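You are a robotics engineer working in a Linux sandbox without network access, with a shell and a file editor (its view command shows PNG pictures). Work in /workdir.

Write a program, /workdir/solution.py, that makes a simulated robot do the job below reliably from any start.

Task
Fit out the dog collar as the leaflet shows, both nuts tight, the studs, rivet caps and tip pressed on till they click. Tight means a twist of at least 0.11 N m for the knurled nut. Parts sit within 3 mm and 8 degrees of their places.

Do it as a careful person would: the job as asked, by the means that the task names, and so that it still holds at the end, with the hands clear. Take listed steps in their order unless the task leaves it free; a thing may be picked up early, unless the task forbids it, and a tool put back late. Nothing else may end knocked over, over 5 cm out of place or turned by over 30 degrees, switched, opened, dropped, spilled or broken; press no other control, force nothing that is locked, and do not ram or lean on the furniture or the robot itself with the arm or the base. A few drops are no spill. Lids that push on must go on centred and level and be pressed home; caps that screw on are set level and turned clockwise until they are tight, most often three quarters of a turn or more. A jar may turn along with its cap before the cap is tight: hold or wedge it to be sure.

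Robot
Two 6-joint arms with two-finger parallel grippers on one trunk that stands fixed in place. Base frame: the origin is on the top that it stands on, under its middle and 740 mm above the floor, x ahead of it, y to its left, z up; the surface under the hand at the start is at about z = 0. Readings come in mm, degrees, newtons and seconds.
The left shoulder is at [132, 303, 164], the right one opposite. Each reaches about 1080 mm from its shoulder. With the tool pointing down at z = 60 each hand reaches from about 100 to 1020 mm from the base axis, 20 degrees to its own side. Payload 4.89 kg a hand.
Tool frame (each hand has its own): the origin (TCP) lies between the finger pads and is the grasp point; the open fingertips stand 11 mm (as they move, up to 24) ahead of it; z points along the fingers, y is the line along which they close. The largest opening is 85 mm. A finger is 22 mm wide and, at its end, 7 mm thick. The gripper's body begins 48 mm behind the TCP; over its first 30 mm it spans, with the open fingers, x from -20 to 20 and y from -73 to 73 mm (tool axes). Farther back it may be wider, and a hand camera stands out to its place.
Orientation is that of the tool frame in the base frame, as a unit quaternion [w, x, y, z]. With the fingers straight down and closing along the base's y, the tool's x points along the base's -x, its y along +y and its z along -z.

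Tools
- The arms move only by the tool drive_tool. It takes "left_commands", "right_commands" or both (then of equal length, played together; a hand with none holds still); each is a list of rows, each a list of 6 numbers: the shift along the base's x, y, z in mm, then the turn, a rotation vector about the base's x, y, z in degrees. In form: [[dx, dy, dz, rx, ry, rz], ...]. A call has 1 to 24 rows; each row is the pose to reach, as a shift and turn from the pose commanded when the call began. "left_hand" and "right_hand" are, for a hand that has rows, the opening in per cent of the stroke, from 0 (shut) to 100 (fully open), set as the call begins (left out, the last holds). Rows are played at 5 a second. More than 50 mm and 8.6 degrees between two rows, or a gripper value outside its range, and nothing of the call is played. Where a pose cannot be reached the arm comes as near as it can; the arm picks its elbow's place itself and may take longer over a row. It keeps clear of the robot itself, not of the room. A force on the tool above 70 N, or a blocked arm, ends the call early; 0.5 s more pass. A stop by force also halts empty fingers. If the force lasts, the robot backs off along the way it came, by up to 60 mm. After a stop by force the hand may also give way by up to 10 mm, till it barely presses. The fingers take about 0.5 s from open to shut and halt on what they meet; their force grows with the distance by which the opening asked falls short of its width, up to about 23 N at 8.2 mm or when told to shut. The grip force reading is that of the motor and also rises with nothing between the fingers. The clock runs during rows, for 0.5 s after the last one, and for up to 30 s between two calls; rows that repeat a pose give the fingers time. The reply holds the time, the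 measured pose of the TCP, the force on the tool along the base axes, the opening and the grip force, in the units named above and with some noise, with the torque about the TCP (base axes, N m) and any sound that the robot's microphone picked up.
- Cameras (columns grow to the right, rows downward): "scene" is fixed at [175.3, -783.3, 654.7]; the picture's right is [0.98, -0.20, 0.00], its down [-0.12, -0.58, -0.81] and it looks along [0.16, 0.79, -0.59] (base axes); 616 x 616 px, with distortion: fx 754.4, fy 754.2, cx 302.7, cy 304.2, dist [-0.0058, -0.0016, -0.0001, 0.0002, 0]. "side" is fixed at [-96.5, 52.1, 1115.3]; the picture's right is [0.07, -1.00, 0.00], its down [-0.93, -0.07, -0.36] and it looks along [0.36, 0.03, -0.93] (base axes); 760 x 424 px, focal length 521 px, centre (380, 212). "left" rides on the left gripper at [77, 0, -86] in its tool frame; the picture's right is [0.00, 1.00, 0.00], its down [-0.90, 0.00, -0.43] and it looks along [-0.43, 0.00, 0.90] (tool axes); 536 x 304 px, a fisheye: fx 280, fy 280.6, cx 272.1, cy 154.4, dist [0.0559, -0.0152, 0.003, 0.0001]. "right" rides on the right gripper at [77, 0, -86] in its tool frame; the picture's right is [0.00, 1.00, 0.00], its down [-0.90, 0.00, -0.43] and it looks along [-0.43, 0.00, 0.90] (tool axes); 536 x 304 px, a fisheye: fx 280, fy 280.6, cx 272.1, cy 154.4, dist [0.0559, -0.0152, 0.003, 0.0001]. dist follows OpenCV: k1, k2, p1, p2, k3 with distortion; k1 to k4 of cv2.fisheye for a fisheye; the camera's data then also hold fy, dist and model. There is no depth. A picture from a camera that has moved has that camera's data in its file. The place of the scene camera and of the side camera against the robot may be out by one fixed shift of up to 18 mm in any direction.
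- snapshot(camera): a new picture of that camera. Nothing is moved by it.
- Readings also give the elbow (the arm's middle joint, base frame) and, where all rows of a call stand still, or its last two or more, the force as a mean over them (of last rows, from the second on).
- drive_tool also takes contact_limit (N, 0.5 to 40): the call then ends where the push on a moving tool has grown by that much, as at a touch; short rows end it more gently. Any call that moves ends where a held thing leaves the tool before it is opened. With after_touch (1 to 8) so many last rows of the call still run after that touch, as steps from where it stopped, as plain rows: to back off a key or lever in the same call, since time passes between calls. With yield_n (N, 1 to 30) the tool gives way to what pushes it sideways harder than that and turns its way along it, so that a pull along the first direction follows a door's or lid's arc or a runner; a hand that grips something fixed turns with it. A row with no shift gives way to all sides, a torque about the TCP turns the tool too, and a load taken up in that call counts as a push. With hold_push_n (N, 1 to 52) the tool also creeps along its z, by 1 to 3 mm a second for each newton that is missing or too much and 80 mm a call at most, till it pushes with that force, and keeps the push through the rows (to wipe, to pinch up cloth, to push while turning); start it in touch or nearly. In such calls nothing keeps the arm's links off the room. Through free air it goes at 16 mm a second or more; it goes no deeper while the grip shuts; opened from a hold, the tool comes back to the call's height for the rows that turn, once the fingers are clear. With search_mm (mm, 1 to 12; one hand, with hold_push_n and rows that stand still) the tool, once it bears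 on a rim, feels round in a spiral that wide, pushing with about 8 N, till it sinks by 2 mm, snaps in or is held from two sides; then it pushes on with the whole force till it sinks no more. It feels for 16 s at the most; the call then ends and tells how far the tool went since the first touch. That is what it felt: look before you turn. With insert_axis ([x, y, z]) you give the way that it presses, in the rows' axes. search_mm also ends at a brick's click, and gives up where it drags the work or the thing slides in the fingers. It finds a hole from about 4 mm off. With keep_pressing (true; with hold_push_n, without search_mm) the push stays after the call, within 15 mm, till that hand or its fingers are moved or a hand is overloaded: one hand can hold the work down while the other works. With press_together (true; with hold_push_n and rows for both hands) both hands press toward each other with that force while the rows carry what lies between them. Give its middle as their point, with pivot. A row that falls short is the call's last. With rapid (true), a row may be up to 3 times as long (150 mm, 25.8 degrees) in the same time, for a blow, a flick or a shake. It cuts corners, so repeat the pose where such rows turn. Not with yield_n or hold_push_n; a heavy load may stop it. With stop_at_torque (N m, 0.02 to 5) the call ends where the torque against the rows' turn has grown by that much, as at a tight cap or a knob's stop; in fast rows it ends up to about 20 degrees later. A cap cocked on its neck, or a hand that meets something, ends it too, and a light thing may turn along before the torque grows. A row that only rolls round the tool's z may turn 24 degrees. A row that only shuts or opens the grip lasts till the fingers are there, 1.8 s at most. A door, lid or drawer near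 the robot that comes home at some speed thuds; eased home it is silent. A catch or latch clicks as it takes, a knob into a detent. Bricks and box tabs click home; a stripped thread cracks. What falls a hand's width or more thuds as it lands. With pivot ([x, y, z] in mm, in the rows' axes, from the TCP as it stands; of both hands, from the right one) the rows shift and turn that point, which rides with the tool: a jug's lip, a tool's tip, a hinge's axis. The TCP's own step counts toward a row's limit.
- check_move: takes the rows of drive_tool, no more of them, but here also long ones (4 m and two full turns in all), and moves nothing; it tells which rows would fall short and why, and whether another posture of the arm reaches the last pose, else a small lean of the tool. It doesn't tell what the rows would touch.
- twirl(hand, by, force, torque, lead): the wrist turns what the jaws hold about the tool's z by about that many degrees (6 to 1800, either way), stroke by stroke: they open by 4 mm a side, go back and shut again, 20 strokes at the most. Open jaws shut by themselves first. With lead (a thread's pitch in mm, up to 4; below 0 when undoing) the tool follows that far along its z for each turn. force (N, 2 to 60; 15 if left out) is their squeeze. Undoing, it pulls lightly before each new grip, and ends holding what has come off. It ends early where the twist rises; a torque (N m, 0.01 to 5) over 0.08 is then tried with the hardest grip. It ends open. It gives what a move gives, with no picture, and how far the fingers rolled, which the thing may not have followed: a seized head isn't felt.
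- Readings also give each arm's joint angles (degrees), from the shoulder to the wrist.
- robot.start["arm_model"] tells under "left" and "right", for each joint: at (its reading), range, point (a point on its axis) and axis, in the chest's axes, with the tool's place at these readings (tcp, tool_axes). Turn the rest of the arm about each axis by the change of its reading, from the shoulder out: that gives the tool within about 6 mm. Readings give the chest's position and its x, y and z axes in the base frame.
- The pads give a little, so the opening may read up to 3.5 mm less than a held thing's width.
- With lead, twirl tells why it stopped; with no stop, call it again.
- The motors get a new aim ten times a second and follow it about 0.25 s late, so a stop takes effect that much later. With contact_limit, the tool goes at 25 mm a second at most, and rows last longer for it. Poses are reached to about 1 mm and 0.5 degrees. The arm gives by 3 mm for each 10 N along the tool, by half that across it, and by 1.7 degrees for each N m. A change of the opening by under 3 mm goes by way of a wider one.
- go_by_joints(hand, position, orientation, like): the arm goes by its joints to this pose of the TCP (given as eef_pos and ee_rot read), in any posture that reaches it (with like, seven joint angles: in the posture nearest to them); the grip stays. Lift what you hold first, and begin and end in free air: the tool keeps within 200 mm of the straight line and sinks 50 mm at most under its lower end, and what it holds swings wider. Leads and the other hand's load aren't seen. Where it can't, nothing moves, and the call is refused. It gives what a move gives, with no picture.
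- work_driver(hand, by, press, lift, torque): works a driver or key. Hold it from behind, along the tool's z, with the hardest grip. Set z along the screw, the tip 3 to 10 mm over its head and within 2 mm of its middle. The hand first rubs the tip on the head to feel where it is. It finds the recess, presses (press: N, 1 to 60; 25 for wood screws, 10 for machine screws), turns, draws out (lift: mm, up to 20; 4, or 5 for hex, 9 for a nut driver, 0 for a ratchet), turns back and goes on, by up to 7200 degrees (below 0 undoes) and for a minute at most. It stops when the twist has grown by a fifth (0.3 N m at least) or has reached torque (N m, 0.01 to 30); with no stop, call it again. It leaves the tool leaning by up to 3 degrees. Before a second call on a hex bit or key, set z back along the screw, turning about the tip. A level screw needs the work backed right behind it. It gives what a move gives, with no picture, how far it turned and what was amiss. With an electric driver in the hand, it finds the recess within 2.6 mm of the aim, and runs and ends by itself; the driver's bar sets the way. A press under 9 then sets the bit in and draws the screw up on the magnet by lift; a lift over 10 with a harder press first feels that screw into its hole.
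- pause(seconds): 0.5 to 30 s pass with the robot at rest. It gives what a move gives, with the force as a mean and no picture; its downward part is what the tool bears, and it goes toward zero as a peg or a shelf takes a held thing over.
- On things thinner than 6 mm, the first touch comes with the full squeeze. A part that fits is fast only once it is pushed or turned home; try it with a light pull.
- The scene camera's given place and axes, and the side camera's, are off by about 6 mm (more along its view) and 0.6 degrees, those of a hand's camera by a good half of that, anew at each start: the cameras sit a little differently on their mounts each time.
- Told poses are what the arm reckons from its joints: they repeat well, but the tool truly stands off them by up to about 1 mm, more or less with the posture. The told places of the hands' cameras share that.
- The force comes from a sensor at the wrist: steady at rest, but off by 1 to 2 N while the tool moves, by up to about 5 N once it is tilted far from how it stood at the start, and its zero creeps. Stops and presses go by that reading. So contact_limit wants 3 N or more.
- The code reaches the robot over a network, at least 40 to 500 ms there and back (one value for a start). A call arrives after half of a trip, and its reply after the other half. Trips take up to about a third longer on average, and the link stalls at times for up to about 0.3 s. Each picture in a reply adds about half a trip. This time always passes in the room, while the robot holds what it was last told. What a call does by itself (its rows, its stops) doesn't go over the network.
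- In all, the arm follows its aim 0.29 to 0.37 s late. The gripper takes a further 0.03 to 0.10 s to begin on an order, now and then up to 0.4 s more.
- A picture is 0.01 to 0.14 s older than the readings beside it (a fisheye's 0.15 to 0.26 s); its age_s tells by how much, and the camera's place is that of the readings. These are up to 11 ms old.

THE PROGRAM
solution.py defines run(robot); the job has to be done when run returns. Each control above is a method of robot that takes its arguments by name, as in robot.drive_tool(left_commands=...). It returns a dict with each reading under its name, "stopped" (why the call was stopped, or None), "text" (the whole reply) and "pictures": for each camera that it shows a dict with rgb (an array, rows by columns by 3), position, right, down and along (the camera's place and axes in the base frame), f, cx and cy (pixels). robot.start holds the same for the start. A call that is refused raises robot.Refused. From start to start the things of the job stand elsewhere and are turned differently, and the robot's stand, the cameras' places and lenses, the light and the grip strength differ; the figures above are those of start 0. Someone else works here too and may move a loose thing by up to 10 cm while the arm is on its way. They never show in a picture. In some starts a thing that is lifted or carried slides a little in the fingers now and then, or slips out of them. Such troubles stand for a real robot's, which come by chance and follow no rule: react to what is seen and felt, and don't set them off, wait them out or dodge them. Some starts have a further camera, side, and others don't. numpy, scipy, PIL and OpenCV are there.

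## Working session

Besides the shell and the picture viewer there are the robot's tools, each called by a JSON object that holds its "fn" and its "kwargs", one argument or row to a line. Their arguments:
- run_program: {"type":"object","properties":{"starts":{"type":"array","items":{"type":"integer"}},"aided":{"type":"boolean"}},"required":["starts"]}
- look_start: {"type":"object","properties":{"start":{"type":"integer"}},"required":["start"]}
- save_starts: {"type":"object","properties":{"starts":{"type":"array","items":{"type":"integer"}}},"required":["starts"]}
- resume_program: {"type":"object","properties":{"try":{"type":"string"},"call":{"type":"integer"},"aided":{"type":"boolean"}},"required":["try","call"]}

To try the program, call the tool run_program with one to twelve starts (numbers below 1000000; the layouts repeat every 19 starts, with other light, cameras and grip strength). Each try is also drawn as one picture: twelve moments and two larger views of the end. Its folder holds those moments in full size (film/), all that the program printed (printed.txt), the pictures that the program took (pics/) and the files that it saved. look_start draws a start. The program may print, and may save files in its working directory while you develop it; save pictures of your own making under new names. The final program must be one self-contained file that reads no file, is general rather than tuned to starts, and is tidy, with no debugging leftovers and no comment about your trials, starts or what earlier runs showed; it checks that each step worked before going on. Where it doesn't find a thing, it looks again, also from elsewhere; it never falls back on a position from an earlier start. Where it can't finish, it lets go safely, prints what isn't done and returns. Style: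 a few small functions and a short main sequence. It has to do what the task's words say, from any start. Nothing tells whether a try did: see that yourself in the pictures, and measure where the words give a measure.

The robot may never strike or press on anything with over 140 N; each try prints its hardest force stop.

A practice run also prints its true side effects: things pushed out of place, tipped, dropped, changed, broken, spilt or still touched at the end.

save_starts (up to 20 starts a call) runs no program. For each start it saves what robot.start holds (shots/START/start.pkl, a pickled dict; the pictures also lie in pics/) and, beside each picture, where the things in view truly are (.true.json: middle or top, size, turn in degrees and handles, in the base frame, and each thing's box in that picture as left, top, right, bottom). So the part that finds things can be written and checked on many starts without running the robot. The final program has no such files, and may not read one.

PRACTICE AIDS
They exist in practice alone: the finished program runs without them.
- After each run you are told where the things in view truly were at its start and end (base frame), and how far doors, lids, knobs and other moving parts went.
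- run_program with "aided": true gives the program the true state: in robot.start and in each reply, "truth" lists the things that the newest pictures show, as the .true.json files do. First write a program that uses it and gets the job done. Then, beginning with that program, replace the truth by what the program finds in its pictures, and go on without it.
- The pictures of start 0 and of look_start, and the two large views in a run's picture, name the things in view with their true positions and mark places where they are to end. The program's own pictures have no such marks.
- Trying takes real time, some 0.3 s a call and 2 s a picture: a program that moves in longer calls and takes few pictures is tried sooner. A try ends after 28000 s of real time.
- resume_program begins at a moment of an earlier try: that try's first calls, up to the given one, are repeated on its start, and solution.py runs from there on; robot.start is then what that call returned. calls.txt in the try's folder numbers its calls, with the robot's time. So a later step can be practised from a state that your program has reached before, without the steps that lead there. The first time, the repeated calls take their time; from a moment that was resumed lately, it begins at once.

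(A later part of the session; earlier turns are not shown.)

```bash
cd /workdir && cat motion.py && sed -n 1,330p job.py
```

```text
HIGH = 340.0
MARGIN = 9.0


class Mishap(Exception):
    """A step did not go as planned."""


def attitude(yaw, pitch=0.0):
    """Tool axes with the fingers down, pitched about their closing line, then turned about z."""
    return frame(yaw, 180 + pitch)


def raised(pose, z):
    return np.r_[pose[:2], max(pose[2], z), pose[3:]]


def backed(pose, distance):
    """The tool pose drawn back along the fingers."""
    return np.r_[pose[:3] - distance * attitude(*pose[3:])[:, 2], pose[3:]]


class Hand:
    """One arm. A pose is (x, y, z, yaw, pitch), with the yaw counted through whole turns."""

    def __init__(self, robot, side):
        self.robot, self.side = robot, side
        self.sign = 1 if side == "left" else -1
        self.base = np.array(robot.start["arm_model"][side]["point"][0][:2])
        self.hold, self.clicked = None, False
        self.read(robot.start)
        self.camera = Camera(robot.start["pictures"][side], self.pose[:3], self.axes)
        self.aim, self.aim_axes = self.pose, self.axes

    def read(self, reply):
        self.axes = Rotation.from_quat(np.roll(reply[self.side + "_ee_rot"], -1)).as_matrix()
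        joints = reply[self.side + "_joint angles"]
        yaw = nearest(np.degrees(np.arctan2(-self.axes[0, 1], self.axes[1, 1])), self.sign * (joints[6] - joints[0]))
        pitch = np.degrees(np.arctan2(self.axes[2, 0], -self.axes[2, 2]))
        self.pose = np.r_[reply[self.side + "_eef_pos"], yaw, pitch]
        self.width = reply[self.side + "_width"]
        self.clicked = self.clicked or "heard: snap" in reply.get("text", "")
        return reply

    def steps(self, way, mm, degrees):
        poses, last = [], self.aim
        for pose in np.array(way, float):
            change = pose - last
            count = np.ceil(max(np.linalg.norm(change[:3]) / mm, np.hypot(*change[3:]) / degrees) - 1e-6)
            poses += list(np.linspace(last, pose, int(count) + 1)[1:])
            last = pose
        return poses + [last]

    def rows(self, poses):
        rows = []
        for pose in poses:
            turn = Rotation.from_matrix(attitude(*pose[3:]) @ self.aim_axes.T).as_rotvec(degrees=True)
            if turn[2] * (pose[3] - self.aim[3]) < -90 ** 2:
                turn *= 1 - 360 / np.linalg.norm(turn)
            rows.append(np.round([*(pose[:3] - self.aim[:3]), *turn], 4).tolist())
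        return {self.side + "_commands": rows}

    def glide(self, way, width=None, mm=45, degrees=7.2, **options):
        """Drive through these poses in straight lines; returns why it was stopped, if it was."""
        poses = self.steps(way, mm, degrees)
        if width is not None:
            options[self.side + "_hand"] = min(100.0, width / 0.85)
        for first in range(0, len(poses), 24):
            part = poses[first:first + 24]
            reply = self.read(self.robot.drive_tool(**self.rows(part), **options))
            self.aim, self.aim_axes = part[-1], attitude(*part[-1][3:])
            if reply["stopped"] or "out of reach" in reply["text"]:
                break
        miss = np.r_[(self.pose - self.aim)[:3], 0, 0]
        self.aim = self.aim + miss * np.where(np.abs(miss) > 1.2, 1, 0.3)
        if np.abs(self.axes - self.aim_axes).max() > np.radians(1):
            self.aim, self.aim_axes = np.r_[self.aim[:3], self.pose[3:]], self.axes
        if "left the tool" in reply["text"]:
            self.hold = None
            raise Mishap("the part slipped out of the fingers")
        return reply["stopped"]

    def grip(self, width):
        self.glide([self.aim], width)

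    def let_go(self):
        """Open a little and draw back from the part."""
        hold, self.hold = self.hold, None
        self.grip(max(self.width, hold.width) + MARGIN)
        self.glide([backed(self.aim, 8), backed(self.aim, 22)], mm=7)

    def reaches(self, way):
        return "every row is in reach" in self.robot.check_move(**self.rows(self.steps(way, 1000, 60)))["text"]

    def look(self):
        return View(self.robot.snapshot(camera=self.side)["pictures"][self.side], self.camera, self.width)

    def park(self):
        """Turn the arm about its base to the back, drawn in and high."""
        self.glide([raised(self.aim, HIGH)])
        x, y = self.aim[:2] - self.base
        bearings = np.linspace(np.degrees(np.arctan2(y, x)), -128 * self.sign, 7)
        radii, heights = (np.interp(range(7), [0, 3], ends) for ends in ([np.hypot(x, y), 220], [self.aim[2], 540]))
        yaws = np.linspace(self.aim[3], -90 * self.sign, 7)
        self.glide([[*(self.base + radius * frame(bearing)[:2, 0]), z, yaw, 0]
                    for bearing, radius, z, yaw in zip(bearings, radii, heights, yaws)])
STEPS = [(BUCKLE, -239, 17), (RING, -129, 17), (TAB, -183, 21.5), (NUT, -205, 32), (NUT, -161, 32),
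         (PLATE, 30, 17), (CAP, -2, 20), (CAP, 62, 20), (TEAL, -95, 17), (CONE, -63, 17), (RED, -31, 17),
         (RED, 91, 17), (CONE, 123, 17), (TEAL, 155, 17), (TIP, 250, 17)]
LOOKOUTS = np.array([(390, 330, 250, 0, 5), (390, 100, 250, 0, 5), (390, -150, 250, 0, 5), (390, -400, 250, 0, 5),
                     (330, -520, 250, 0, 45), (330, -310, 250, 0, 45), (320, -110, 250, 0, 42),
                     (320, 100, 250, 0, 42), (320, 300, 250, 0, 42)], float)
# Heights that a part may lie at, and how far from the strap's middle line:
# the table, the floor of the parts rest, its blocks or the jig, the strap.
FLOORS = {0: (34, np.inf), 5: (34, np.inf), 13: (14, np.inf), 19: (0, 26)}
COLUMNS = ((0, 0), (60, 420), (60, -420))
PLAN = np.dstack(np.meshgrid(np.arange(0.0, 640, 2), np.arange(-640.0, 640, 2), 3.0))
CARRY = 72.0
YAWS = (-115, 145)
THREAD = 0.8
TIGHT = 0.12
ATTEMPTS = 10
SURE = 3.0


def apart(pose, other):
    return np.hypot(pose[0] - other[0], pose[1] - other[1])


def lift(z):
    return np.array([0, 0, z, 0, 0])


def spin(degrees):
    return np.array([0, 0, 0, degrees, 0])


@dataclass(eq=False)
class Lead:
    """A place where a part was seen."""
    score: float
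    kind: Kind
    pose: np.ndarray


@dataclass
class Hold:
    """How a part sits in the hand."""
    kind: Kind
    width: float
    offset: np.ndarray  # its origin in the tool frame
    turn: float         # its yaw less the tool's
    level: float        # the tool's pitch at which it is level, or as near to that as the hand can lean
    tumbled: bool

    def tool_pose(self, origin, yaw, lean=0.0):
        pitch = self.level + lean * np.cos(np.radians(self.turn))
        return np.r_[origin[:3] - attitude(yaw, pitch) @ self.offset, yaw, pitch]


class Bench:
    """The hand at work, the strap with what is fitted to it, and what was seen on the table."""

    def __init__(self, hand):
        self.hand, self.attempt, self.tries = hand, 0, 0
        self.strap, self.model = np.array([390.0, 0, 0, -90, 0]), list(STRAP)
        self.surveyed, self.bare, self.leads, self.missed = [], None, [], []

    def route(self, pose):
        """A way over the table in front of the jig that keeps away from the leaflet and the robot's columns."""
        start, end = (backed(p, max(CARRY - p[2], 0) / np.cos(np.radians(p[4]))) for p in (self.hand.aim, pose))
        beside = max(min(start[1], end[1]) - self.hand.base[1], 0)
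        near = max(240, self.hand.base[0] + np.sqrt(max(265 ** 2 - beside ** 2, 0)))
        far = max(near, self.strap[0] - 60 * (abs(start[1] - end[1]) > 100))
        lane = [np.r_[np.clip(p[0], near, far), p[1:]] for p in (start, end)]
        return [start, *(lane if apart(start, end) > 60 else []), end, pose]

    def go(self, pose, width=None):
        """Move to the pose; low down behind the strap, where the leaflet stands, the hand feels its way."""
        *way, over, pose = self.route(pose)
        if over[0] > self.strap[0] + 50 and over[2] < 200:
            stopped = self.hand.glide(way, width) or self.hand.glide([over, pose], contact_limit=10)
        else:
            stopped = self.hand.glide([*way, over, pose], width)
        if stopped or np.linalg.norm((self.hand.pose - pose)[:3]) > 8:
            raise Mishap(stopped or "the arm fell short")

    def look_from(self, pose, width=None):
        self.go(pose, width)
        return self.hand.look()

    def unfitted(self, view):
        """The view without the small parts that are fitted, so that none is taken for a loose one."""
        for solid in self.model[len(STRAP):]:
            if np.ptp(solid, axis=0).max() < 20:
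                view.hide(place(solid, self.strap))
        return view

    @property
    def variation(self):
        """0, 1 or -1: further tries look and approach from other sides."""
        return (self.tries + 1) % 3 - 1

    def along(self, pose):
        """The place in the strap's own frame."""
        return (pose[..., :3] - self.strap[:3]) @ frame(self.strap[3])

    def floors(self, pose):
        """The heights that a part may lie at in this place."""
        u, v, _ = self.along(pose)
        return [z for z, (inner, outer) in FLOORS.items() if inner <= np.hypot(max(abs(u) - 250, 0), v) < outer]

    def on_strap(self, pose):
        return min(self.floors(pose)) > 15

    def lowest(self, pose, grasp):
        """How low the fingertips may go for a part at this place without taking the strap or its pad as well."""
        return (22 if -228 < self.along(grasp)[0] < -138 else 17.5) if self.on_strap(pose) else -5

    def misses(self, pose):
        """The tool poses at which the fingers have failed to get the part at this place."""
        return [grasp for part, grasp in self.missed if apart(part, pose) < 20]

    def settled(self, kind, pose):
        """Whether the part seems to lie level, on the table or on its rest."""
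        floor = pose[2] - kind.stand
        return not self.misses(pose) and (floor == 0 or floor == kind.floor and self.along(pose)[1] < -65)

    def spot(self, u, z, strap=None):
        strap = self.strap if strap is None else strap
        return np.r_[place(np.array([u, 0, z]), strap), strap[3], 0]

    def strap_in(self, view, kind, part):
        """The strap's pose in a close view that also shows this part."""
        view.hide(place(np.vstack(kind.solids), part))
        strap, share = align([view], self.model, self.strap, [1.5, 1.5, 1, 0.2, 0.1])
        note("STRAP", share, (strap - self.strap))  # dev
        return strap if share > 0.4 else self.strap


def find_strap(view):
    """The strap's rough pose in a picture from high up, and how well the picture bears it out."""
    fits = [align([view], STRAP, pose * (1, 1, 0, 1, 1), [20, 20, 10, 3, 0], (6, 4, 3, 2))
            for _, pose in sightings([view], [view.focus], 350, JIG, 12)]
    pose, share = max(fits, key=lambda fit: fit[1])
    return np.r_[pose[:2], 0, nearest(pose[3], 0), 0], share


def calibrate(bench, far):
    """Fit the strap's place and the camera's mount to far views and to near views from three sides."""
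    near = [bench.look_from(np.r_[bench.spot(-150, CARRY)[:3], yaw, 0]) for yaw in (0, -90, 90)]
    mount, spread, fits = bench.hand.camera.mount, [8, 8, 0, 1, 0], []
    rough, _ = align(far + near[:1], STRAP, bench.strap, spread, (6, 4, 3), [0, 0, 6, 0.4, 0.4, 0.4])
    first = mount.copy()
    for shift in product((0, -7, 7), repeat=2):
        mount[:] = first + np.r_[shift, 0, 0, 0, 0]
        guess = rough + np.r_[near[0].told_axes[:2, :2] @ shift, 0, 0, 0]
        fits.append((*align(near, STRAP, guess, spread, (12, 9, 7, 5, 3, 2), [4, 4, 3, 0.2, 0.2, 0.2]), mount.copy()))
    strap, share, mount[:] = max(fits, key=lambda fit: fit[1])
    bench.strap, _ = align(far + near, STRAP, strap, spread, (3, 2, 1.5, 1.5), [4, 4, 6, 0.4, 0.4, 0.4])
    note("CALIB", bench.strap, share, mount)  # dev
    return share > 0.57


def identify(views, middles, reach, kinds, floor=None):
    """Leads for parts of these kinds; of several at one place only the best is kept."""
    leads = []
    for kind in kinds:
        found = sightings(views, middles, reach, kind, kind.stand + (kind.floor if floor is None else floor))
        for score, pose in found:
            again = [other for other, where in found if apart(pose, where) < 5][1:] or [0.5 * score]
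            leads.append(Lead(0.7 * score + 0.3 * again[0] if len(views) > 1 else score, kind, pose))
    kept = []
    for lead in sorted(leads, key=lambda lead: -lead.score):
        if all(apart(lead.pose, other.pose) > max(lead.kind.radius, other.kind.radius, 12) * 0.8 for other in kept):
            kept.append(lead)
    return kept


def lookalikes(kind):
    return [other for other in PARTS if abs(other.radius - kind.radius) < 5]


def guises(kind):
    """What a part may be taken for: a stone that has tumbled shows mostly steel."""
    return [kind, CONE] if kind in STONES else [kind]


def allowed(bench, pose, was_bare):
    """Whether a part of this job may be sought at this place: not on the robot, the other job or the leaflet."""
    (u, v, _), x, y = bench.along(pose), PLAN[..., 0], PLAN[..., 1]
    way = (x > bench.strap[0] + 50) & (x < pose[0] + 10) & (abs(y - pose[1]) < 40)
    behind_cards = v > 230 or np.sum(bench.bare[way] < 0) > 500
    on_robot = min(apart(pose, column) for column in COLUMNS) < 70
    return not (behind_cards or on_robot) and (was_bare or -440 < u < 600)


def remember(bench, lead):
    """Keep a lead, unless there is a better one of its kind at that place."""
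    same = [old for old in bench.leads if old.kind is lead.kind and np.linalg.norm((old.pose - lead.pose)[:3]) < 4.9]
    bench.leads = [old for old in bench.leads if old not in same] + [max(same + [lead], key=lambda lead: lead.score)]


def note_parts(bench, views, kinds):
    """Remember the parts that the views show where this job's parts are laid out."""
    for lead in identify(views, [view.focus for view in views], 270, kinds):
        u, v, _ = bench.along(lead.pose)
        misplaced = abs(u) < 315 and abs(v) < 40 or v > 40 and lead.kind.floor
        if lead.score > lead.kind.least and not misplaced and allowed(bench, lead.pose, False):
            remember(bench, lead)


def bare_table(view):
    """For each place of the plan, a value over 0 if the view shows bare table there."""
    return view.sample(view.free * (view.materials["table"] - 0.4), view.project(PLAN))


def survey(bench):
    """Find the strap, calibrate the camera on it and look over the table for the parts."""
    for y in (20, -200, 220):
        bench.hand.camera.mount[:] = 0
        high = bench.look_from(np.array([390, y, HIGH, 0, 10]), 85)
        bench.strap, share = find_strap(high)
        if share > 0.66:
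            views = [bench.look_from(pose) for pose in LOOKOUTS]
            if calibrate(bench, [high] + views[:4]):
                bench.surveyed, bench.bare = list(zip(LOOKOUTS, views)), sum(map(bare_table, views))
                note_parts(bench, views, PARTS)
                for lead in [l for l in bench.leads if l.score > l.kind.least]: note("LEAD", lead.kind.name, lead.score, lead.pose, true(lead.pose))  # dev
                return
    raise Mishap("the strap was not found")


def note_changes(bench, kind, view, earlier):
    """Remember where a part of this kind may have come to lie since the survey."""
    view.keep_changes(earlier)
    for floor in FLOORS:
        for score, pose in sightings([view], [view.focus], 300, kind, floor + kind.stand, 3):
            bare = bench.bare[apart(PLAN.T, pose).T < 8] > 0
            was_bare = bare.all() and pose[0] > 0
            possible = was_bare or floor in bench.floors(pose) and bench.along(pose)[1] < 55
            if score > 0.12 and possible and (not was_bare if floor else bare.any()) and allowed(bench, pose, was_bare):
                remember(bench, Lead(score, kind, pose))
    note("AGAIN", [f"{l.score:.2f} {l.pose[:3].round()}" for l in sorted(bench.leads, key=lambda l: -l.score) if l.kind is kind][:4])  # dev


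def leads_for(bench, kind):
    """Yield places to try for a part. One that is lost is sought near its last place, among the changes, then anew."""
    def remembered(least, last=None):
        def worth(lead):
            return lead.score * (1 if last is None or apart(lead.pose, last) < 120 else 0.4)

        while leads := [lead for lead in bench.leads if lead.kind is kind and worth(lead) > least]:
            best = max(leads, key=worth)
            bench.leads = [lead for lead in bench.leads if lead is not best]
            yield best.pose

    def look_round(shift, last):
        for lookout, earlier in sorted(bench.surveyed, key=lambda pair: apart(last, pair[1].focus)):
            with suppress(Mishap):
                bench.go(lookout + (0, shift, 0, 0, 0), 85)
            view = bench.unfitted(bench.hand.look())
            if shift:
                note_parts(bench, [view], lookalikes(kind))
            elif apart(view.eye, earlier.eye) < 6:
                fresh = bare_table(view)
                note_changes(bench, kind, view, earlier)
                bench.bare = np.where(fresh > 0.3, np.maximum(fresh, bench.bare), bench.bare)
            yield from remembered(kind.least + 0.08, None if shift else last)
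        yield from islice(remembered(0, last), 8)

    if not bench.attempt:
        yield from islice(remembered(kind.least), 1)
    yield from remembered(1)
    last_place = bench.hand.aim
    yield from look_round(0, last_place)
    yield from look_round(70 * bench.variation or -35, last_place)


def locate(view, kind, guess):
    """The pose of a part that lies the right way up much as guessed, and how well the view bears it out."""
    yaws = list(guess[3] + np.arange(-12, 13, 2)) if kind.period else None
    score, pose = sightings([view], [guess], 12, kind, guess[2], 1, yaws)[0]
    if kind.colour == "wire":
        return pose, score
    fits = [align([view], kind.solids, pose + np.r_[shift * view.tool_axes[:2, 0], 0, 0, 0],
                  [2, 2, 0, 4 * bool(kind.period), 0]) for shift in (0, -3, 3)]
    return max(fits, key=lambda fit: fit[1])


def recognise(bench, view, kind, guess):
    """The rough pose of the thing near the guess, unless it looks more like another part."""
    floor, reach = guess[2] - kind.stand, 20 if kind.period else 12
    if kind.period:
        scores = {z: sightings([view], [guess], reach, kind, z + kind.stand, 1)[0][0] for z in bench.floors(guess)}
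        note("FLOORS", floor, {z: round(float(s), 2) for z, s in scores.items()})  # dev
        floor = max(scores, key=lambda z: scores[z] * (1.25 if z == floor and bench.settled(kind, guess) else 1))
    rivals = guises(kind) if floor > 10 and not kind.period else lookalikes(kind)
    for lead in identify([view], [guess], reach, rivals, floor):
        if lead.kind in guises(kind) and lead.score > lead.kind.least / 2:
            pose, share = locate(view, lead.kind, lead.pose)
            note("LOCATE", kind.name, share, pose, true(pose))  # dev
            return pose
    raise Mishap(f"no {kind.name} is there")


def examine(view, kind, rough):
    """The part's exact pose from close up; the pitch of a round part that has tumbled is its tilt."""
    if kind.period:
        pose, share = locate(view, kind, rough)
        found = share > (0.28 if kind.colour == "wire" else 0.36) and apart(rough, pose) < 6
    else:
        _, middle = max((sightings([view], [rough], 12, guise, rough[2], 1)[0] for guise in guises(kind)), key=lambda seen: seen[0])
        score, share, pose = max(postures(view, kind, middle, (0, 90, 118, 140, 180)), key=lambda fit: fit[0])
        least, off = (0.44, 6) if tumbled(pose) else (0.36, 2.5)
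        is_cone = tumbled(pose) and kind in STONES and max(fit[0] for fit in postures(view, CONE, middle, (0,))) > score
        found = share > least and apart(rough, pose) < off and not is_cone
    note("LOCATE", kind.name, share, pose, true(pose))  # dev
    if not found:
        raise Mishap(f"no {kind.name} is there")
    return pose


def tumbled(pose):
    return pose[4] > 45


@dataclass
class Grip:
    """A way to take a part."""
    yaw: float                # for a flat part, counted from its own
    width: float
    aside: float = 0.0        # how far the fingers stand off their spot, along the tool's x
    tilt: float = 0.0
    shift: tuple = (0, 0, 0)  # of that spot from the usual one
```

```bash
cd /workdir && sed -n 330,700p job.py; cat debug.py drops2.py
```

```text
    def pose(self, kind, part):
        """The tool pose for it; tilted fingers take the part near their lower corner."""
        part = part if kind.period else np.r_[part[:3], 0, 0]
        yaw, pitch = part[3] + self.yaw, self.tilt + part[4] * np.cos(np.radians(self.yaw))
        axes = attitude(yaw, pitch)
        corner = np.sign(self.tilt) * max(0, 10 - 1.3 / np.tan(np.radians(abs(self.tilt) + 1e-3)))
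        tips = place(np.add(kind.grip, self.shift), part) + corner * axes[:, 0] + frame(yaw) @ (self.aside, 0, 0)
        floor = 0 if kind.period else part[2]
        tips[2] = max(tips[2], floor + (0.9 if self.tilt else 0.3) + 11 * abs(axes[2, 0]))
        return np.r_[tips - finger_length(self.width) * axes[:, 2], yaw, pitch]

    @property
    def pinches(self):
        """Whether it takes a single bar of wire."""
        return self.width < 10

    def suits(self, kind):
        """Whether the part can be seated as it is held."""
        return kind.snaps and not kind.period or not (self.tilt or self.aside or self.width != kind.width)


# For flat parts that do not lie free: by one bar of the wire, near one end, or from any side.
SPARE_GRIPS = {BUCKLE: [Grip(90, 38.6, 15), *(Grip(0, 4.3, shift=(0, y, 0)) for y in (0, 19.7, -19.7))],
               RING: [Grip(90, 4.3, shift=(-9.2, 0, 0)), Grip(90, 8.1, shift=(19.2, 0, 0))],
               TAB: [Grip(0, TAB.width, aside) for aside in (30, -30)],
               PLATE: [Grip(0, PLATE.width, aside) for aside in (26, -26)],
               TIP: [Grip(yaw, 42, aside, shift=(4, 0, 0)) for yaw in range(0, 180, 30) for aside in (0, 9, -9)]}


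def crowding(bench, view, kind, pose):
    """A function that tells what share of the room that the fingers need at a tool pose is taken."""
    taken = np.where(view.free, 1 - view.materials["table"], 0.3).astype(np.float32)
    own = view.project(place(np.vstack(kind.solids) * (1.25, 1.25, 1.1), pose))
    cv2.fillConvexPoly(taken, np.int32(own[hull(own)]), 0)
    higher, corner = np.zeros((100, 600), np.float32), (-300, -50)
    for solid in sorted(bench.model, key=lambda solid: solid[:, 2].max()):
        obstacle = 1 if solid[:, 2].max() > pose[2] + 1 else 0.5 * bool(kind.period)
        cv2.fillConvexPoly(higher, np.int32(solid[hull(solid[:, :2]), :2] - corner), obstacle)

    def share(grasp, width):
        x, y = np.meshgrid(np.linspace(-13, 13, 15), np.linspace(2, MARGIN / 2 + 11, 10) + width / 2)
        tips = np.dstack([np.r_[x, x], np.r_[y, -y], np.full((20, 15), finger_length(width))])
        points = (tips @ attitude(*grasp[3:]).T + grasp[:3]) * (1, 1, 0) + (0, 0, 5)
        on_jig = bench.along(points)[..., :2]
        return np.average(np.where((abs(on_jig) < (285, 48)).all(2), view.sample(higher, on_jig - corner),
                                   view.sample(taken, view.project(points)) > 0.5), weights=np.minimum(14 - abs(tips[..., 0]), 5))
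    return share


def grips(kind, pose, tilts):
    """The grips for a part within the wrist's range; round ones may also be taken off their middle."""
    if kind.period:
        return [replace(grip, yaw=grip.yaw + turn, tilt=tilt) for grip in [Grip(0, kind.width), *SPARE_GRIPS[kind]]
                for turn in range(-720, 361, 180) if YAWS[0] <= pose[3] + grip.yaw + turn <= YAWS[1] for tilt in tilts]
    ways = [(0, tilt) for tilt in tilts] + [(aside, 0) for aside in (4, -4, 7, -7)]
    options = [Grip(yaw, kind.width + 8 * tumbled(pose), *way) for yaw in range(-105, YAWS[1], 15) for way in ways]
    if tumbled(pose) and len(tilts) > 1:
        turns = range(-540, 541, 30 if pose[4] == 180 else 360)
        options += [Grip(pose[3] + turn, kind.width, 0, tilt) for turn in turns for tilt in (-25, 0, 15)]
    return [grip for grip in options if YAWS[0] <= grip.yaw <= YAWS[1]]


def plan_grip(bench, kind, pose, view=None):
    """The simplest grip that the arm reaches, that the camera can watch and that leaves room for the fingers."""
    hand, behind, settled = bench.hand, pose[0] > bench.strap[0], bench.settled(kind, pose)
    room = crowding(bench, view, kind, pose) if view and not (settled and pose[2] > kind.stand) else lambda *_: 0

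    def cost(grip):
        upright = replace(grip, tilt=0).pose(kind, pose)
        askew = 0.1 * abs(upright[3] - 30 * bench.variation) if behind else 0.02 * abs(upright[3] - 75 * bench.variation)
        failed = sum(apart(old, upright) < 6 and abs(nearest(old[3] - upright[3], 0, 180)) < 20 for old in bench.misses(pose))
        unusual = grip.width if kind.colour == "wire" and not settled else (60 if kind.period else 40) * (grip.width != kind.width)
        return 300 * room(upright, grip.width) + (150 if kind.period else 50) * failed + askew + grip.tilt + abs(grip.aside) + unusual

    options = grips(kind, pose, (0,) if behind else (0, 15, 25, 35, 45))
    for grip in sorted((grip for grip in options if not (grip.pinches and bench.on_strap(pose))), key=cost):
        grasp = grip.pose(kind, pose)
        eye = backed(grasp, 95)[:3] + attitude(*grasp[3:]) @ hand.camera.place
        way = bench.route(backed(grasp, 95)) + [backed(grasp, -12), grasp + lift(15), backed(grasp + lift(15), 45)]
        if apart(backed(grasp, 260), hand.base) > 225 and apart(eye, COLUMNS[0]) > 90 and hand.reaches(way):
            note("PLAN", grasp, f"w{grip.width} a{grip.aside} t{grip.tilt} cost", cost(grip))  # dev
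            return grip
    raise Mishap(f"the {kind.name} is out of reach")


def approach(bench, kind, guess):
    """Bring the open fingers over the part near the guess, looking twice; returns its pose and a grip for it."""
    hand = bench.hand
    hand.grip(kind.width + MARGIN)
    view = bench.look_from(backed(plan_grip(bench, kind, guess).pose(kind, guess), 95))
    rough = recognise(bench, bench.unfitted(view), kind, guess)
    grip = plan_grip(bench, kind, rough, view)
    bench.go(backed(grip.pose(kind, rough), 95), 85 if grip.pinches else grip.width + MARGIN)
    if hand.glide([backed(grip.pose(kind, rough), 28)], mm=5, contact_limit=8):
        raise Mishap("something is in the way")
    pose = examine(hand.look(), kind, rough)
    if tumbled(pose):
        grip = plan_grip(bench, kind, pose, view)
        bench.go(backed(grip.pose(kind, pose), 40), grip.width + MARGIN)
    if grip.pinches:
        hand.grip(grip.width + MARGIN)
    return pose, grip


def hold_of(hand, kind, pose, grip):
    """How the part sits in this grip; leaning the hand can right a tumbled one whose top faces the camera."""
    grasp = grip.pose(kind, pose)
    offset = (pose[:3] + (0, 0, 7 * tumbled(pose)) - hand.pose[:3]) @ hand.axes
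    offset[1] = (pose - grasp)[:3] @ attitude(*grasp[3:])[:, 1]
    turn = nearest(pose[3] - grasp[3], 0) if kind.period or tumbled(pose) else 0
    if tumbled(pose) and grip.width == kind.width:
        return Hold(kind, grip.width, offset, 180, 52, True)
    return Hold(kind, grip.width, offset, turn, grip.tilt, tumbled(pose))


def pick(bench, kind, pose, grip):
    """Take up the part under the hand; tells whether it can be seated in that grip."""
    hand, grasp, settled = bench.hand, grip.pose(kind, pose), bench.settled(kind, pose)
    way = [backed(grasp, 24), backed(grasp, 4), grasp]
    if kind.period and (not settled or pose[2] == 0 or kind is TIP and grip.width != kind.width):
        way[-1] = np.r_[grasp[:2], finger_length(grip.width) + bench.lowest(pose, grasp), grasp[3:]]
    touched = hand.glide(way, mm=4, contact_limit=5)
    hindered = hand.pose[2] > grasp[2] + 2
    if touched or not hindered:
        hand.grip(max(grip.width - 14, 0) if kind.period else 0)
        hand.hold = hold_of(hand, kind, pose, grip)
        exact = -3.5 < hand.width - grip.width < 1.5 and not hindered and not tumbled(pose)
        held = max(grip.width - 10, 0.4) < hand.width < grip.width + 8 if kind.period else hand.width > 7
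        if held and not hand.glide([hand.aim + lift(15)], mm=5, contact_limit=8):
            bench.leads, bench.missed = [lead for lead in bench.leads if apart(lead.pose, pose) > kind.radius + 5], []
            return exact and settled and grip.suits(kind)
        hand.let_go()
    if touched and kind in (TAB, PLATE) and not bench.on_strap(pose):
        pose = drag_clear(bench, kind, pose)
    worth_another_try = len(bench.misses(pose)) < (4 if kind.period else bool(touched))
    bench.missed.append((pose, grasp))
    bench.leads.append(Lead(SURE if worth_another_try else 0.25, kind, np.r_[pose[:4], kind.lean]))
    raise Mishap(f"the {kind.name} was missed")


def open_table(bench):
    """For each place of the plan, how far the bare table reaches round it."""
    return 2 * cv2.distanceTransform(np.uint8(bench.bare > 0), cv2.DIST_L2, 5)


def drag_clear(bench, kind, pose):
    """Draw a long part that the fingers cannot get round to where the table is more open; returns its new pose."""
    hand, lengths, ways = bench.hand, np.arange(0, 200, 4)[:, None], circle(1)
    paths = pose[:2] + lengths[..., None] * (ways @ frame(pose[3])[:2, :2].T)
    room = cv2.remap(open_table(bench), np.float32(paths - PLAN[0, 0, :2]) / 2, None, cv2.INTER_LINEAR)
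    sideways, side = abs(ways[:, 1]), np.sign(pose[0] - bench.strap[0])
    passable = ((room > room[0] - 3) | (sideways < 0.1)) & (paths[..., 0] > min(pose[0] - 1, 130))
    passable &= (side * (paths[..., 0] - bench.strap[0]) > 10) & (paths[..., 0] < max(pose[0] + 10, bench.strap[0] + 60))
    worth = np.minimum(room, 40) * np.cumprod(passable, axis=0) - 0.05 * lengths * (1 + 2 * sideways)
    goal = paths[8:].reshape(-1, 2)[worth[8:].argmax()]
    top = np.r_[pose[:2], finger_length(0), hand.aim[3], 0]
    bench.go(top + lift(36))
    hand.grip(0)
    lower(hand, top, 0, 3)
    hand.glide([np.r_[goal, hand.aim[2:]]], mm=4, hold_push_n=4, contact_limit=12)
    hand.glide([hand.aim + lift(25)], mm=10)
    note("DRAGGED", pose, goal, hand.aim)  # dev
    return np.r_[hand.aim[:2], kind.stand, pose[3:]]


def free_places(bench, hold):
    """Yield poses for the held part on the bare table in front of the strap, roomy ones near the hand first."""
    kind, x, y = hold.kind, PLAN[..., 0], PLAN[..., 1]
    room = open_table(bench) * (x > 160) * (x < bench.strap[0]) * (np.hypot(x, y) > 185)
    room *= (abs(y) < 330) & (np.hypot(x - 60, abs(y) - 420) > 280)
    needed = max(kind.radius + 10, kind.width / 2 + 24, 50 * hold.tumbled)
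    worth = np.minimum(room, needed) - 0.02 * apart(PLAN.T, bench.hand.aim).T
    for _ in range(20):
        pose = np.r_[PLAN.reshape(-1, 3)[worth.argmax(), :2], kind.stand, hold.turn, kind.lean]
        note("ROOM", room.ravel()[worth.argmax()], pose)  # dev
        yield pose
        worth[apart(PLAN.T, pose).T < 35] = -np.inf


def put_down(bench):
    """Set the held part where it is easily taken up, a tumbled one with its top toward the robot."""
    hand, hold, kind = bench.hand, bench.hand.hold, bench.hand.hold.kind
    yaw = np.clip(nearest(180 - hold.turn, 15), *YAWS) * hold.tumbled
    for part in free_places(bench, hold):
        pose = hold.tool_pose(part + lift(7 * hold.tumbled), yaw, kind.lean)
        with suppress(Mishap):
            if hand.reaches(bench.route(pose)) and plan_grip(bench, kind, part).suits(kind):
                break
    bench.go(pose + lift(22))
    depth = 2 if hold.tumbled else 12
    if lower(hand, pose, depth, 3) > 4:
        lower(hand, pose, depth, 3)
    hand.let_go()
    bench.leads.append(Lead(SURE, kind, part))


def fetch(bench, kind):
    """Find a part of this kind and take it up in a grip that suits its seat."""
    if bench.hand.hold:
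        put_down(bench)
    for bench.tries, guess in enumerate(islice(leads_for(bench, kind), 16), bench.attempt):
        try:
            pose, grip = approach(bench, kind, guess)
        except Mishap as mishap:  # dev
            note("PICK FAILED", mishap, guess)  # dev
            continue  # dev
        except Mishap:
            continue
        if pick(bench, kind, pose, grip):
            return
        put_down(bench)
    raise Mishap(f"no {kind.name} could be taken up")


def held_pose(view, hold, yaw, slack):
    """Where the picture shows the held part, unless it has slid too far in the fingers."""
    kind, loose = hold.kind, bool(hold.kind.period)
    due = np.r_[view.tcp + view.tool_axes @ hold.offset, yaw + hold.turn, 0]
    fits = [align([view], kind.solids, due + np.r_[shift * view.tool_axes[:, 0], 0, 0], [1.5, 1.5, 0, loose, 3 * loose])
            for shift in (0, 2.5, -2.5, 5)]
    pose, share = max(fits, key=lambda fit: fit[1] - 0.05 * apart(fit[0], due))
    note("HELD", kind.name, "fit", share, (pose - due)[:3] @ view.tool_axes, pose[4], [f[1] for f in fits], due, true(due))  # dev
    if share < 0.3 or apart(pose, due) > 1.8 + slack or abs(pose[4]) > 4 + slack:
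        raise Mishap(f"the {kind.name} has slid in the fingers")
    return (pose + due) / 2


def aim_at_seat(bench, u, z):
    """Carry the part over its seat; returns the tool pose that seats it, from one picture of both."""
    hold, kind = bench.hand.hold, bench.hand.hold.kind
    yaw = YAWS[1] - 10 if kind is NUT else 90
    if kind.period:
        yaw = nearest(bench.strap[3] - hold.turn, np.clip(bench.hand.aim[3], -10, 10), kind.period)
    view = bench.look_from(hold.tool_pose(bench.spot(u, 42), yaw))
    part = held_pose(view, hold, yaw, 0.3 * bench.attempt)
    return np.r_[view.tcp + (bench.spot(u, z, bench.strap_in(view, kind, part)) - part)[:3], yaw, hold.level]


def lower(hand, pose, depth, force):
    """Go down to this depth under the pose or till the part bears; returns how high over the pose that is."""
    hand.glide([pose + lift(-depth)], mm=1.3, contact_limit=force)
    note("LOWERED", force, hand.pose - pose, hand.clicked)  # dev
    return hand.pose[2] - pose[2]


def regrip(hand, pose):
    hand.grip(NUT.width + 8)
    hand.glide([np.r_[hand.aim[:3], pose[3:]], pose], degrees=23)
    hand.grip(0)


def wring(hand, pose):
    """Twist the nut slowly, and on while the fingers slip; tells whether the twist got high enough."""
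    regrip(hand, pose)
    reached = hand.glide([hand.aim - spin(120)], degrees=6, stop_at_torque=TIGHT)
    note("WRING", bool(reached), hand.pose[3] - pose[3], true(hand.pose))  # dev
    hand.glide([hand.aim - spin(50)], degrees=6)
    return reached


def tighten(hand):
    """Turn the nut down stroke by stroke; tells whether it got tight."""
    top = hand.aim
    for stroke in range(16):
        pose = top + lift(-THREAD * min(stroke * 250 / 360, 6))
        if stroke:
            regrip(hand, pose)
        stopped = hand.glide([hand.aim - spin(250)], degrees=23, stop_at_torque=0.13)
        note("STROKE", stroke, bool(stopped), true(hand.pose))  # dev
        if (stopped or stroke >= 8) and wring(hand, pose) and wring(hand, pose):
            return True
    print("A nut does not show the twist that is asked for.")
    return False


def press_on_top(hand, kind, seat, force):
    """Press the part home with the shut fingers."""
    pose = np.r_[seat[:3], hand.aim[3], 0] + lift(np.vstack(kind.solids)[:, 2].max() + finger_length(0))
    hand.glide([pose + lift(12)], mm=10)
    hand.grip(0)
    lower(hand, pose, force / 2, force)
    hand.glide([pose + lift(12)], mm=6)


def slip_on(hand, kind, pose):
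    """Lower the part and, where it catches, feel round for its seat; tells whether it went on."""
    if lower(hand, pose, 1.5, 4) < 3 or (caught := lower(hand, pose, 1.5, 4)) < 3:
        return True
    if kind.colour != "wire":
        hand.glide([hand.aim], hold_push_n=14 if kind is TIP else 8, search_mm=2.5)
        note("SEARCHED", hand.pose - pose, hand.clicked)  # dev
    left = hand.pose[2] - pose[2]
    return hand.clicked or left < 3.5 or kind is TIP and left < caught - 1.3


def seat(bench, u, z):
    """Set the held part on its seat and let go; tells whether it has clicked home or is screwed tight."""
    hand, kind = bench.hand, bench.hand.hold.kind
    pose = aim_at_seat(bench, u, z)
    hand.clicked = False
    hand.glide([np.r_[pose[:2], hand.aim[2], pose[3:]], pose + lift(min(12, 40 - z))], mm=4)
    if not slip_on(hand, kind, pose):
        raise Mishap(f"the {kind.name} does not go on")
    if kind.snaps and not hand.clicked:
        lower(hand, pose, 5, 11)
    tight = kind is NUT and tighten(hand)
    hand.let_go()
    for force in (22, 35):
        if kind.snaps and not hand.clicked:
            press_on_top(hand, kind, bench.spot(u, z), force)
    return hand.clicked if kind.snaps else tight


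def inspect(bench, kind, u, z, fast):
    """Check in a picture that a part which is not fast lies in its place; add the part to the strap's model."""
    view = bench.look_from(backed(bench.hand.aim, 28))
    due = bench.spot(u, z - 6 * THREAD * (kind is NUT))
    if kind.colour == "wire":
        pose, share = locate(view, kind, due)
    else:
        pose, share = align([view], kind.solids, due, [1.5, 1.5, 0, 2 * bool(kind.period), 0], (4, 3, 2, 1.5))
    due = bench.spot(u, due[2], bench.strap_in(view, kind, pose))
    note("SEATED", kind.name, fast, share, (pose - due)[[0, 1, 3]], due, true(due))  # dev
    placed = share > 0.4 and apart(pose, due) < (1.5 if kind is NUT else 2.5) and abs(pose[3] - due[3]) < 7
    if not fast and not placed:
        bench.leads.append(Lead(SURE, kind, np.r_[pose[:2], z, pose[3:]]))
        raise Mishap(f"the {kind.name} is not in its place")
    if kind.snaps and not fast:
        print(f"The {kind.name} is in its place, but no click was heard.")
    bench.model += [place(solid, np.r_[bench.along(pose), pose[3] - bench.strap[3], 0]) for solid in kind.solids]


def fit(bench, kind, u, z):
    """Fetch a part, seat it and check it, with further attempts where that goes wrong."""
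    for bench.attempt in range(ATTEMPTS):
        try:
            note("=====", kind.name, u)  # dev
            fetch(bench, kind)
            return inspect(bench, kind, u, z, seat(bench, u, z))
        except Mishap as mishap:
            note("MISHAP", mishap)  # dev
            if "slipped" in str(mishap): dropped(bench, kind)  # dev
            trouble = mishap
    raise trouble


def withdraw(bench):
    """Set down what is still held and take the hand clear."""
    with suppress(Mishap):
        if bench.hand.hold:
            put_down(bench)
    with suppress(Mishap):
        bench.go(np.array([330, 0, 250, 0, 0.0]))


def run(robot):
    bench, todo = Bench(Hand(robot, "right")), list(STEPS)
    try:
        Hand(robot, "left").park()
        bench.hand.glide([raised(bench.hand.aim, HIGH)])
        survey(bench)
        while todo:
            fit(bench, *todo[0])
            del todo[0]
    except (Mishap, robot.Refused) as trouble:
        print(f"Stopped: {trouble}. Not fitted:", ", ".join(kind.name for kind, *_ in todo))
    withdraw(bench)


import pickle as _pk, time as _tm, traceback as _tb
def note(*a):
    def f(x):
        if isinstance(x, (np.ndarray, list, tuple)) and len(x) and isinstance(np.ravel(x)[0], (float, np.floating)): return np.round(np.array(x, float), 2).tolist()
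        return round(float(x), 2) if isinstance(x, (float, np.floating)) else x
    print(*map(f, a), file=open('log.txt', 'a'))
class _Rec:
    def __init__(s, robot):
        s.robot = robot; s.start = robot.start; s.Refused = robot.Refused; s.n = 0; s.pics = 0; s.truth = None
        s.f = open('rec.pkl', 'wb'); s.keep('start', {}, robot.start)
    def keep(s, name, kw, r):
        r = dict(r); r['pictures'] = {k: {**p, 'rgb': cv2.imencode('.png', p['rgb'])[1]} for k, p in (r.get('pictures') or {}).items()}
        _pk.dump((name, kw, r), s.f); s.f.flush()
    def __getattr__(s, name):
        def call(**kw):
            r = getattr(s.robot, name)(**kw); s.n += 1; s.keep(name, kw, r)
            if r.get('truth'): s.truth = r['truth']
            side = 'left' if any(k.startswith('left') for k in kw) or 'left' in kw.values() else 'right'
            if name == 'snapshot': s.pics += 1; note(f'  #{s.n} picture {s.pics - 1}'); return r
            extra = ' / '.join(l for l in r['text'].split('\n') if l.strip() and not l.startswith(('clock', 'left_', 'right_', 'chest', 'left joints', 'right joints', 'head pan')))
            if name == 'check_move': s.why = extra; return r
            j = r[side + '_joint angles']; rows = kw.get(side + '_commands', [])
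            note(f'  #{s.n} {r["clock"]} {name if name != "drive_tool" else len(rows)} {side[0]}', r[side + '_eef_pos'], round((j[6] - j[0]) * (1 if side == 'left' else -1)), 'F', r[side + '_force'], 'Mz', r[side + '_moment'][2], 'w', r[side + '_width'], r[side + '_grasp_force'], extra[:130])
            return r
        return call
_run = run
def run(robot):
    global REC
    REC = _Rec(robot); t = _tm.time()
    try: _run(REC)
    except Exception: note(_tb.format_exc()); print(_tb.format_exc()[-600:])
    print('real', round(_tm.time() - t), 'from', _tm.strftime('%H:%M:%S', _tm.gmtime(t)))
def true(p):
    T = REC.truth or []
    if not T: return ''
    t = min(T, key=lambda t: np.hypot(*(np.array(t['centre'][:2]) - p[:2])) + 3 * (t['name'] in ('collar strap', 'cover tab', 'name plate')))
    return f"TRUE {t['name']} {t['centre']} yaw {t['yaw']} tilt {t['tilt']} {t['foot_top_z']}" if np.hypot(*(np.array(t['centre'][:2]) - p[:2])) < 20 else 'TRUE none'
def dropped(bench, kind):
    bench.hand.look(); T = list(REC.truth or []); T += REC.robot.snapshot(camera="scene").get("truth") or []
    T = [t for t in T if t['name'].split()[-1] == kind.name.split()[-1]]
    t = min(T, key=lambda t: apart(t['centre'], bench.hand.pose)) if T else dict(centre=[0, 0, 0], tilt=-1)
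    note("DROPPED", kind.name, bench.hand.pose[:3], t['centre'], "tilt", t['tilt'], "uv", bench.along(np.array(t['centre']))[:2].round())
_aim = aim_at_seat
_rng = None
_done = {}
STEPS = [s for s in STEPS if s[0].period]
def aim_at_seat(bench, u, z):
    global _rng
    hand = bench.hand; hold, kind = hand.hold, hand.hold.kind
    if _rng is None: _rng = np.random.default_rng(int(abs(bench.strap[0] * 1e5)))
    _done[u] = _done.get(u, 0) + 1
    if _done[u] <= 2 and bench.attempt < 3 and _rng.random() < 0.75:
        yaw = nearest(bench.strap[3] - hold.turn, np.clip(hand.aim[3], -10, 10), kind.period)
        end = hold.tool_pose(bench.spot(u, 42), yaw)
        way = [p for p in hand.steps(bench.route(end), 15, 7.2) if apart(p, end) > 8] + [end]
        k = _rng.integers(min(2, len(way) - 1), len(way))
        hand.glide(way[:k + 1]); hand.hold = None; hand.grip(hand.width + 11); hand.glide([hand.aim])
        raise Mishap("slipped on purpose")
    return _aim(bench, u, z)
ATTEMPTS = 8
_fit = fit
def fit(bench, kind, u, z):
    try: _fit(bench, kind, u, z)
    except Mishap as m:
        note("GAVE UP", kind.name, m); print("GAVE UP", kind.name, m); raise
```

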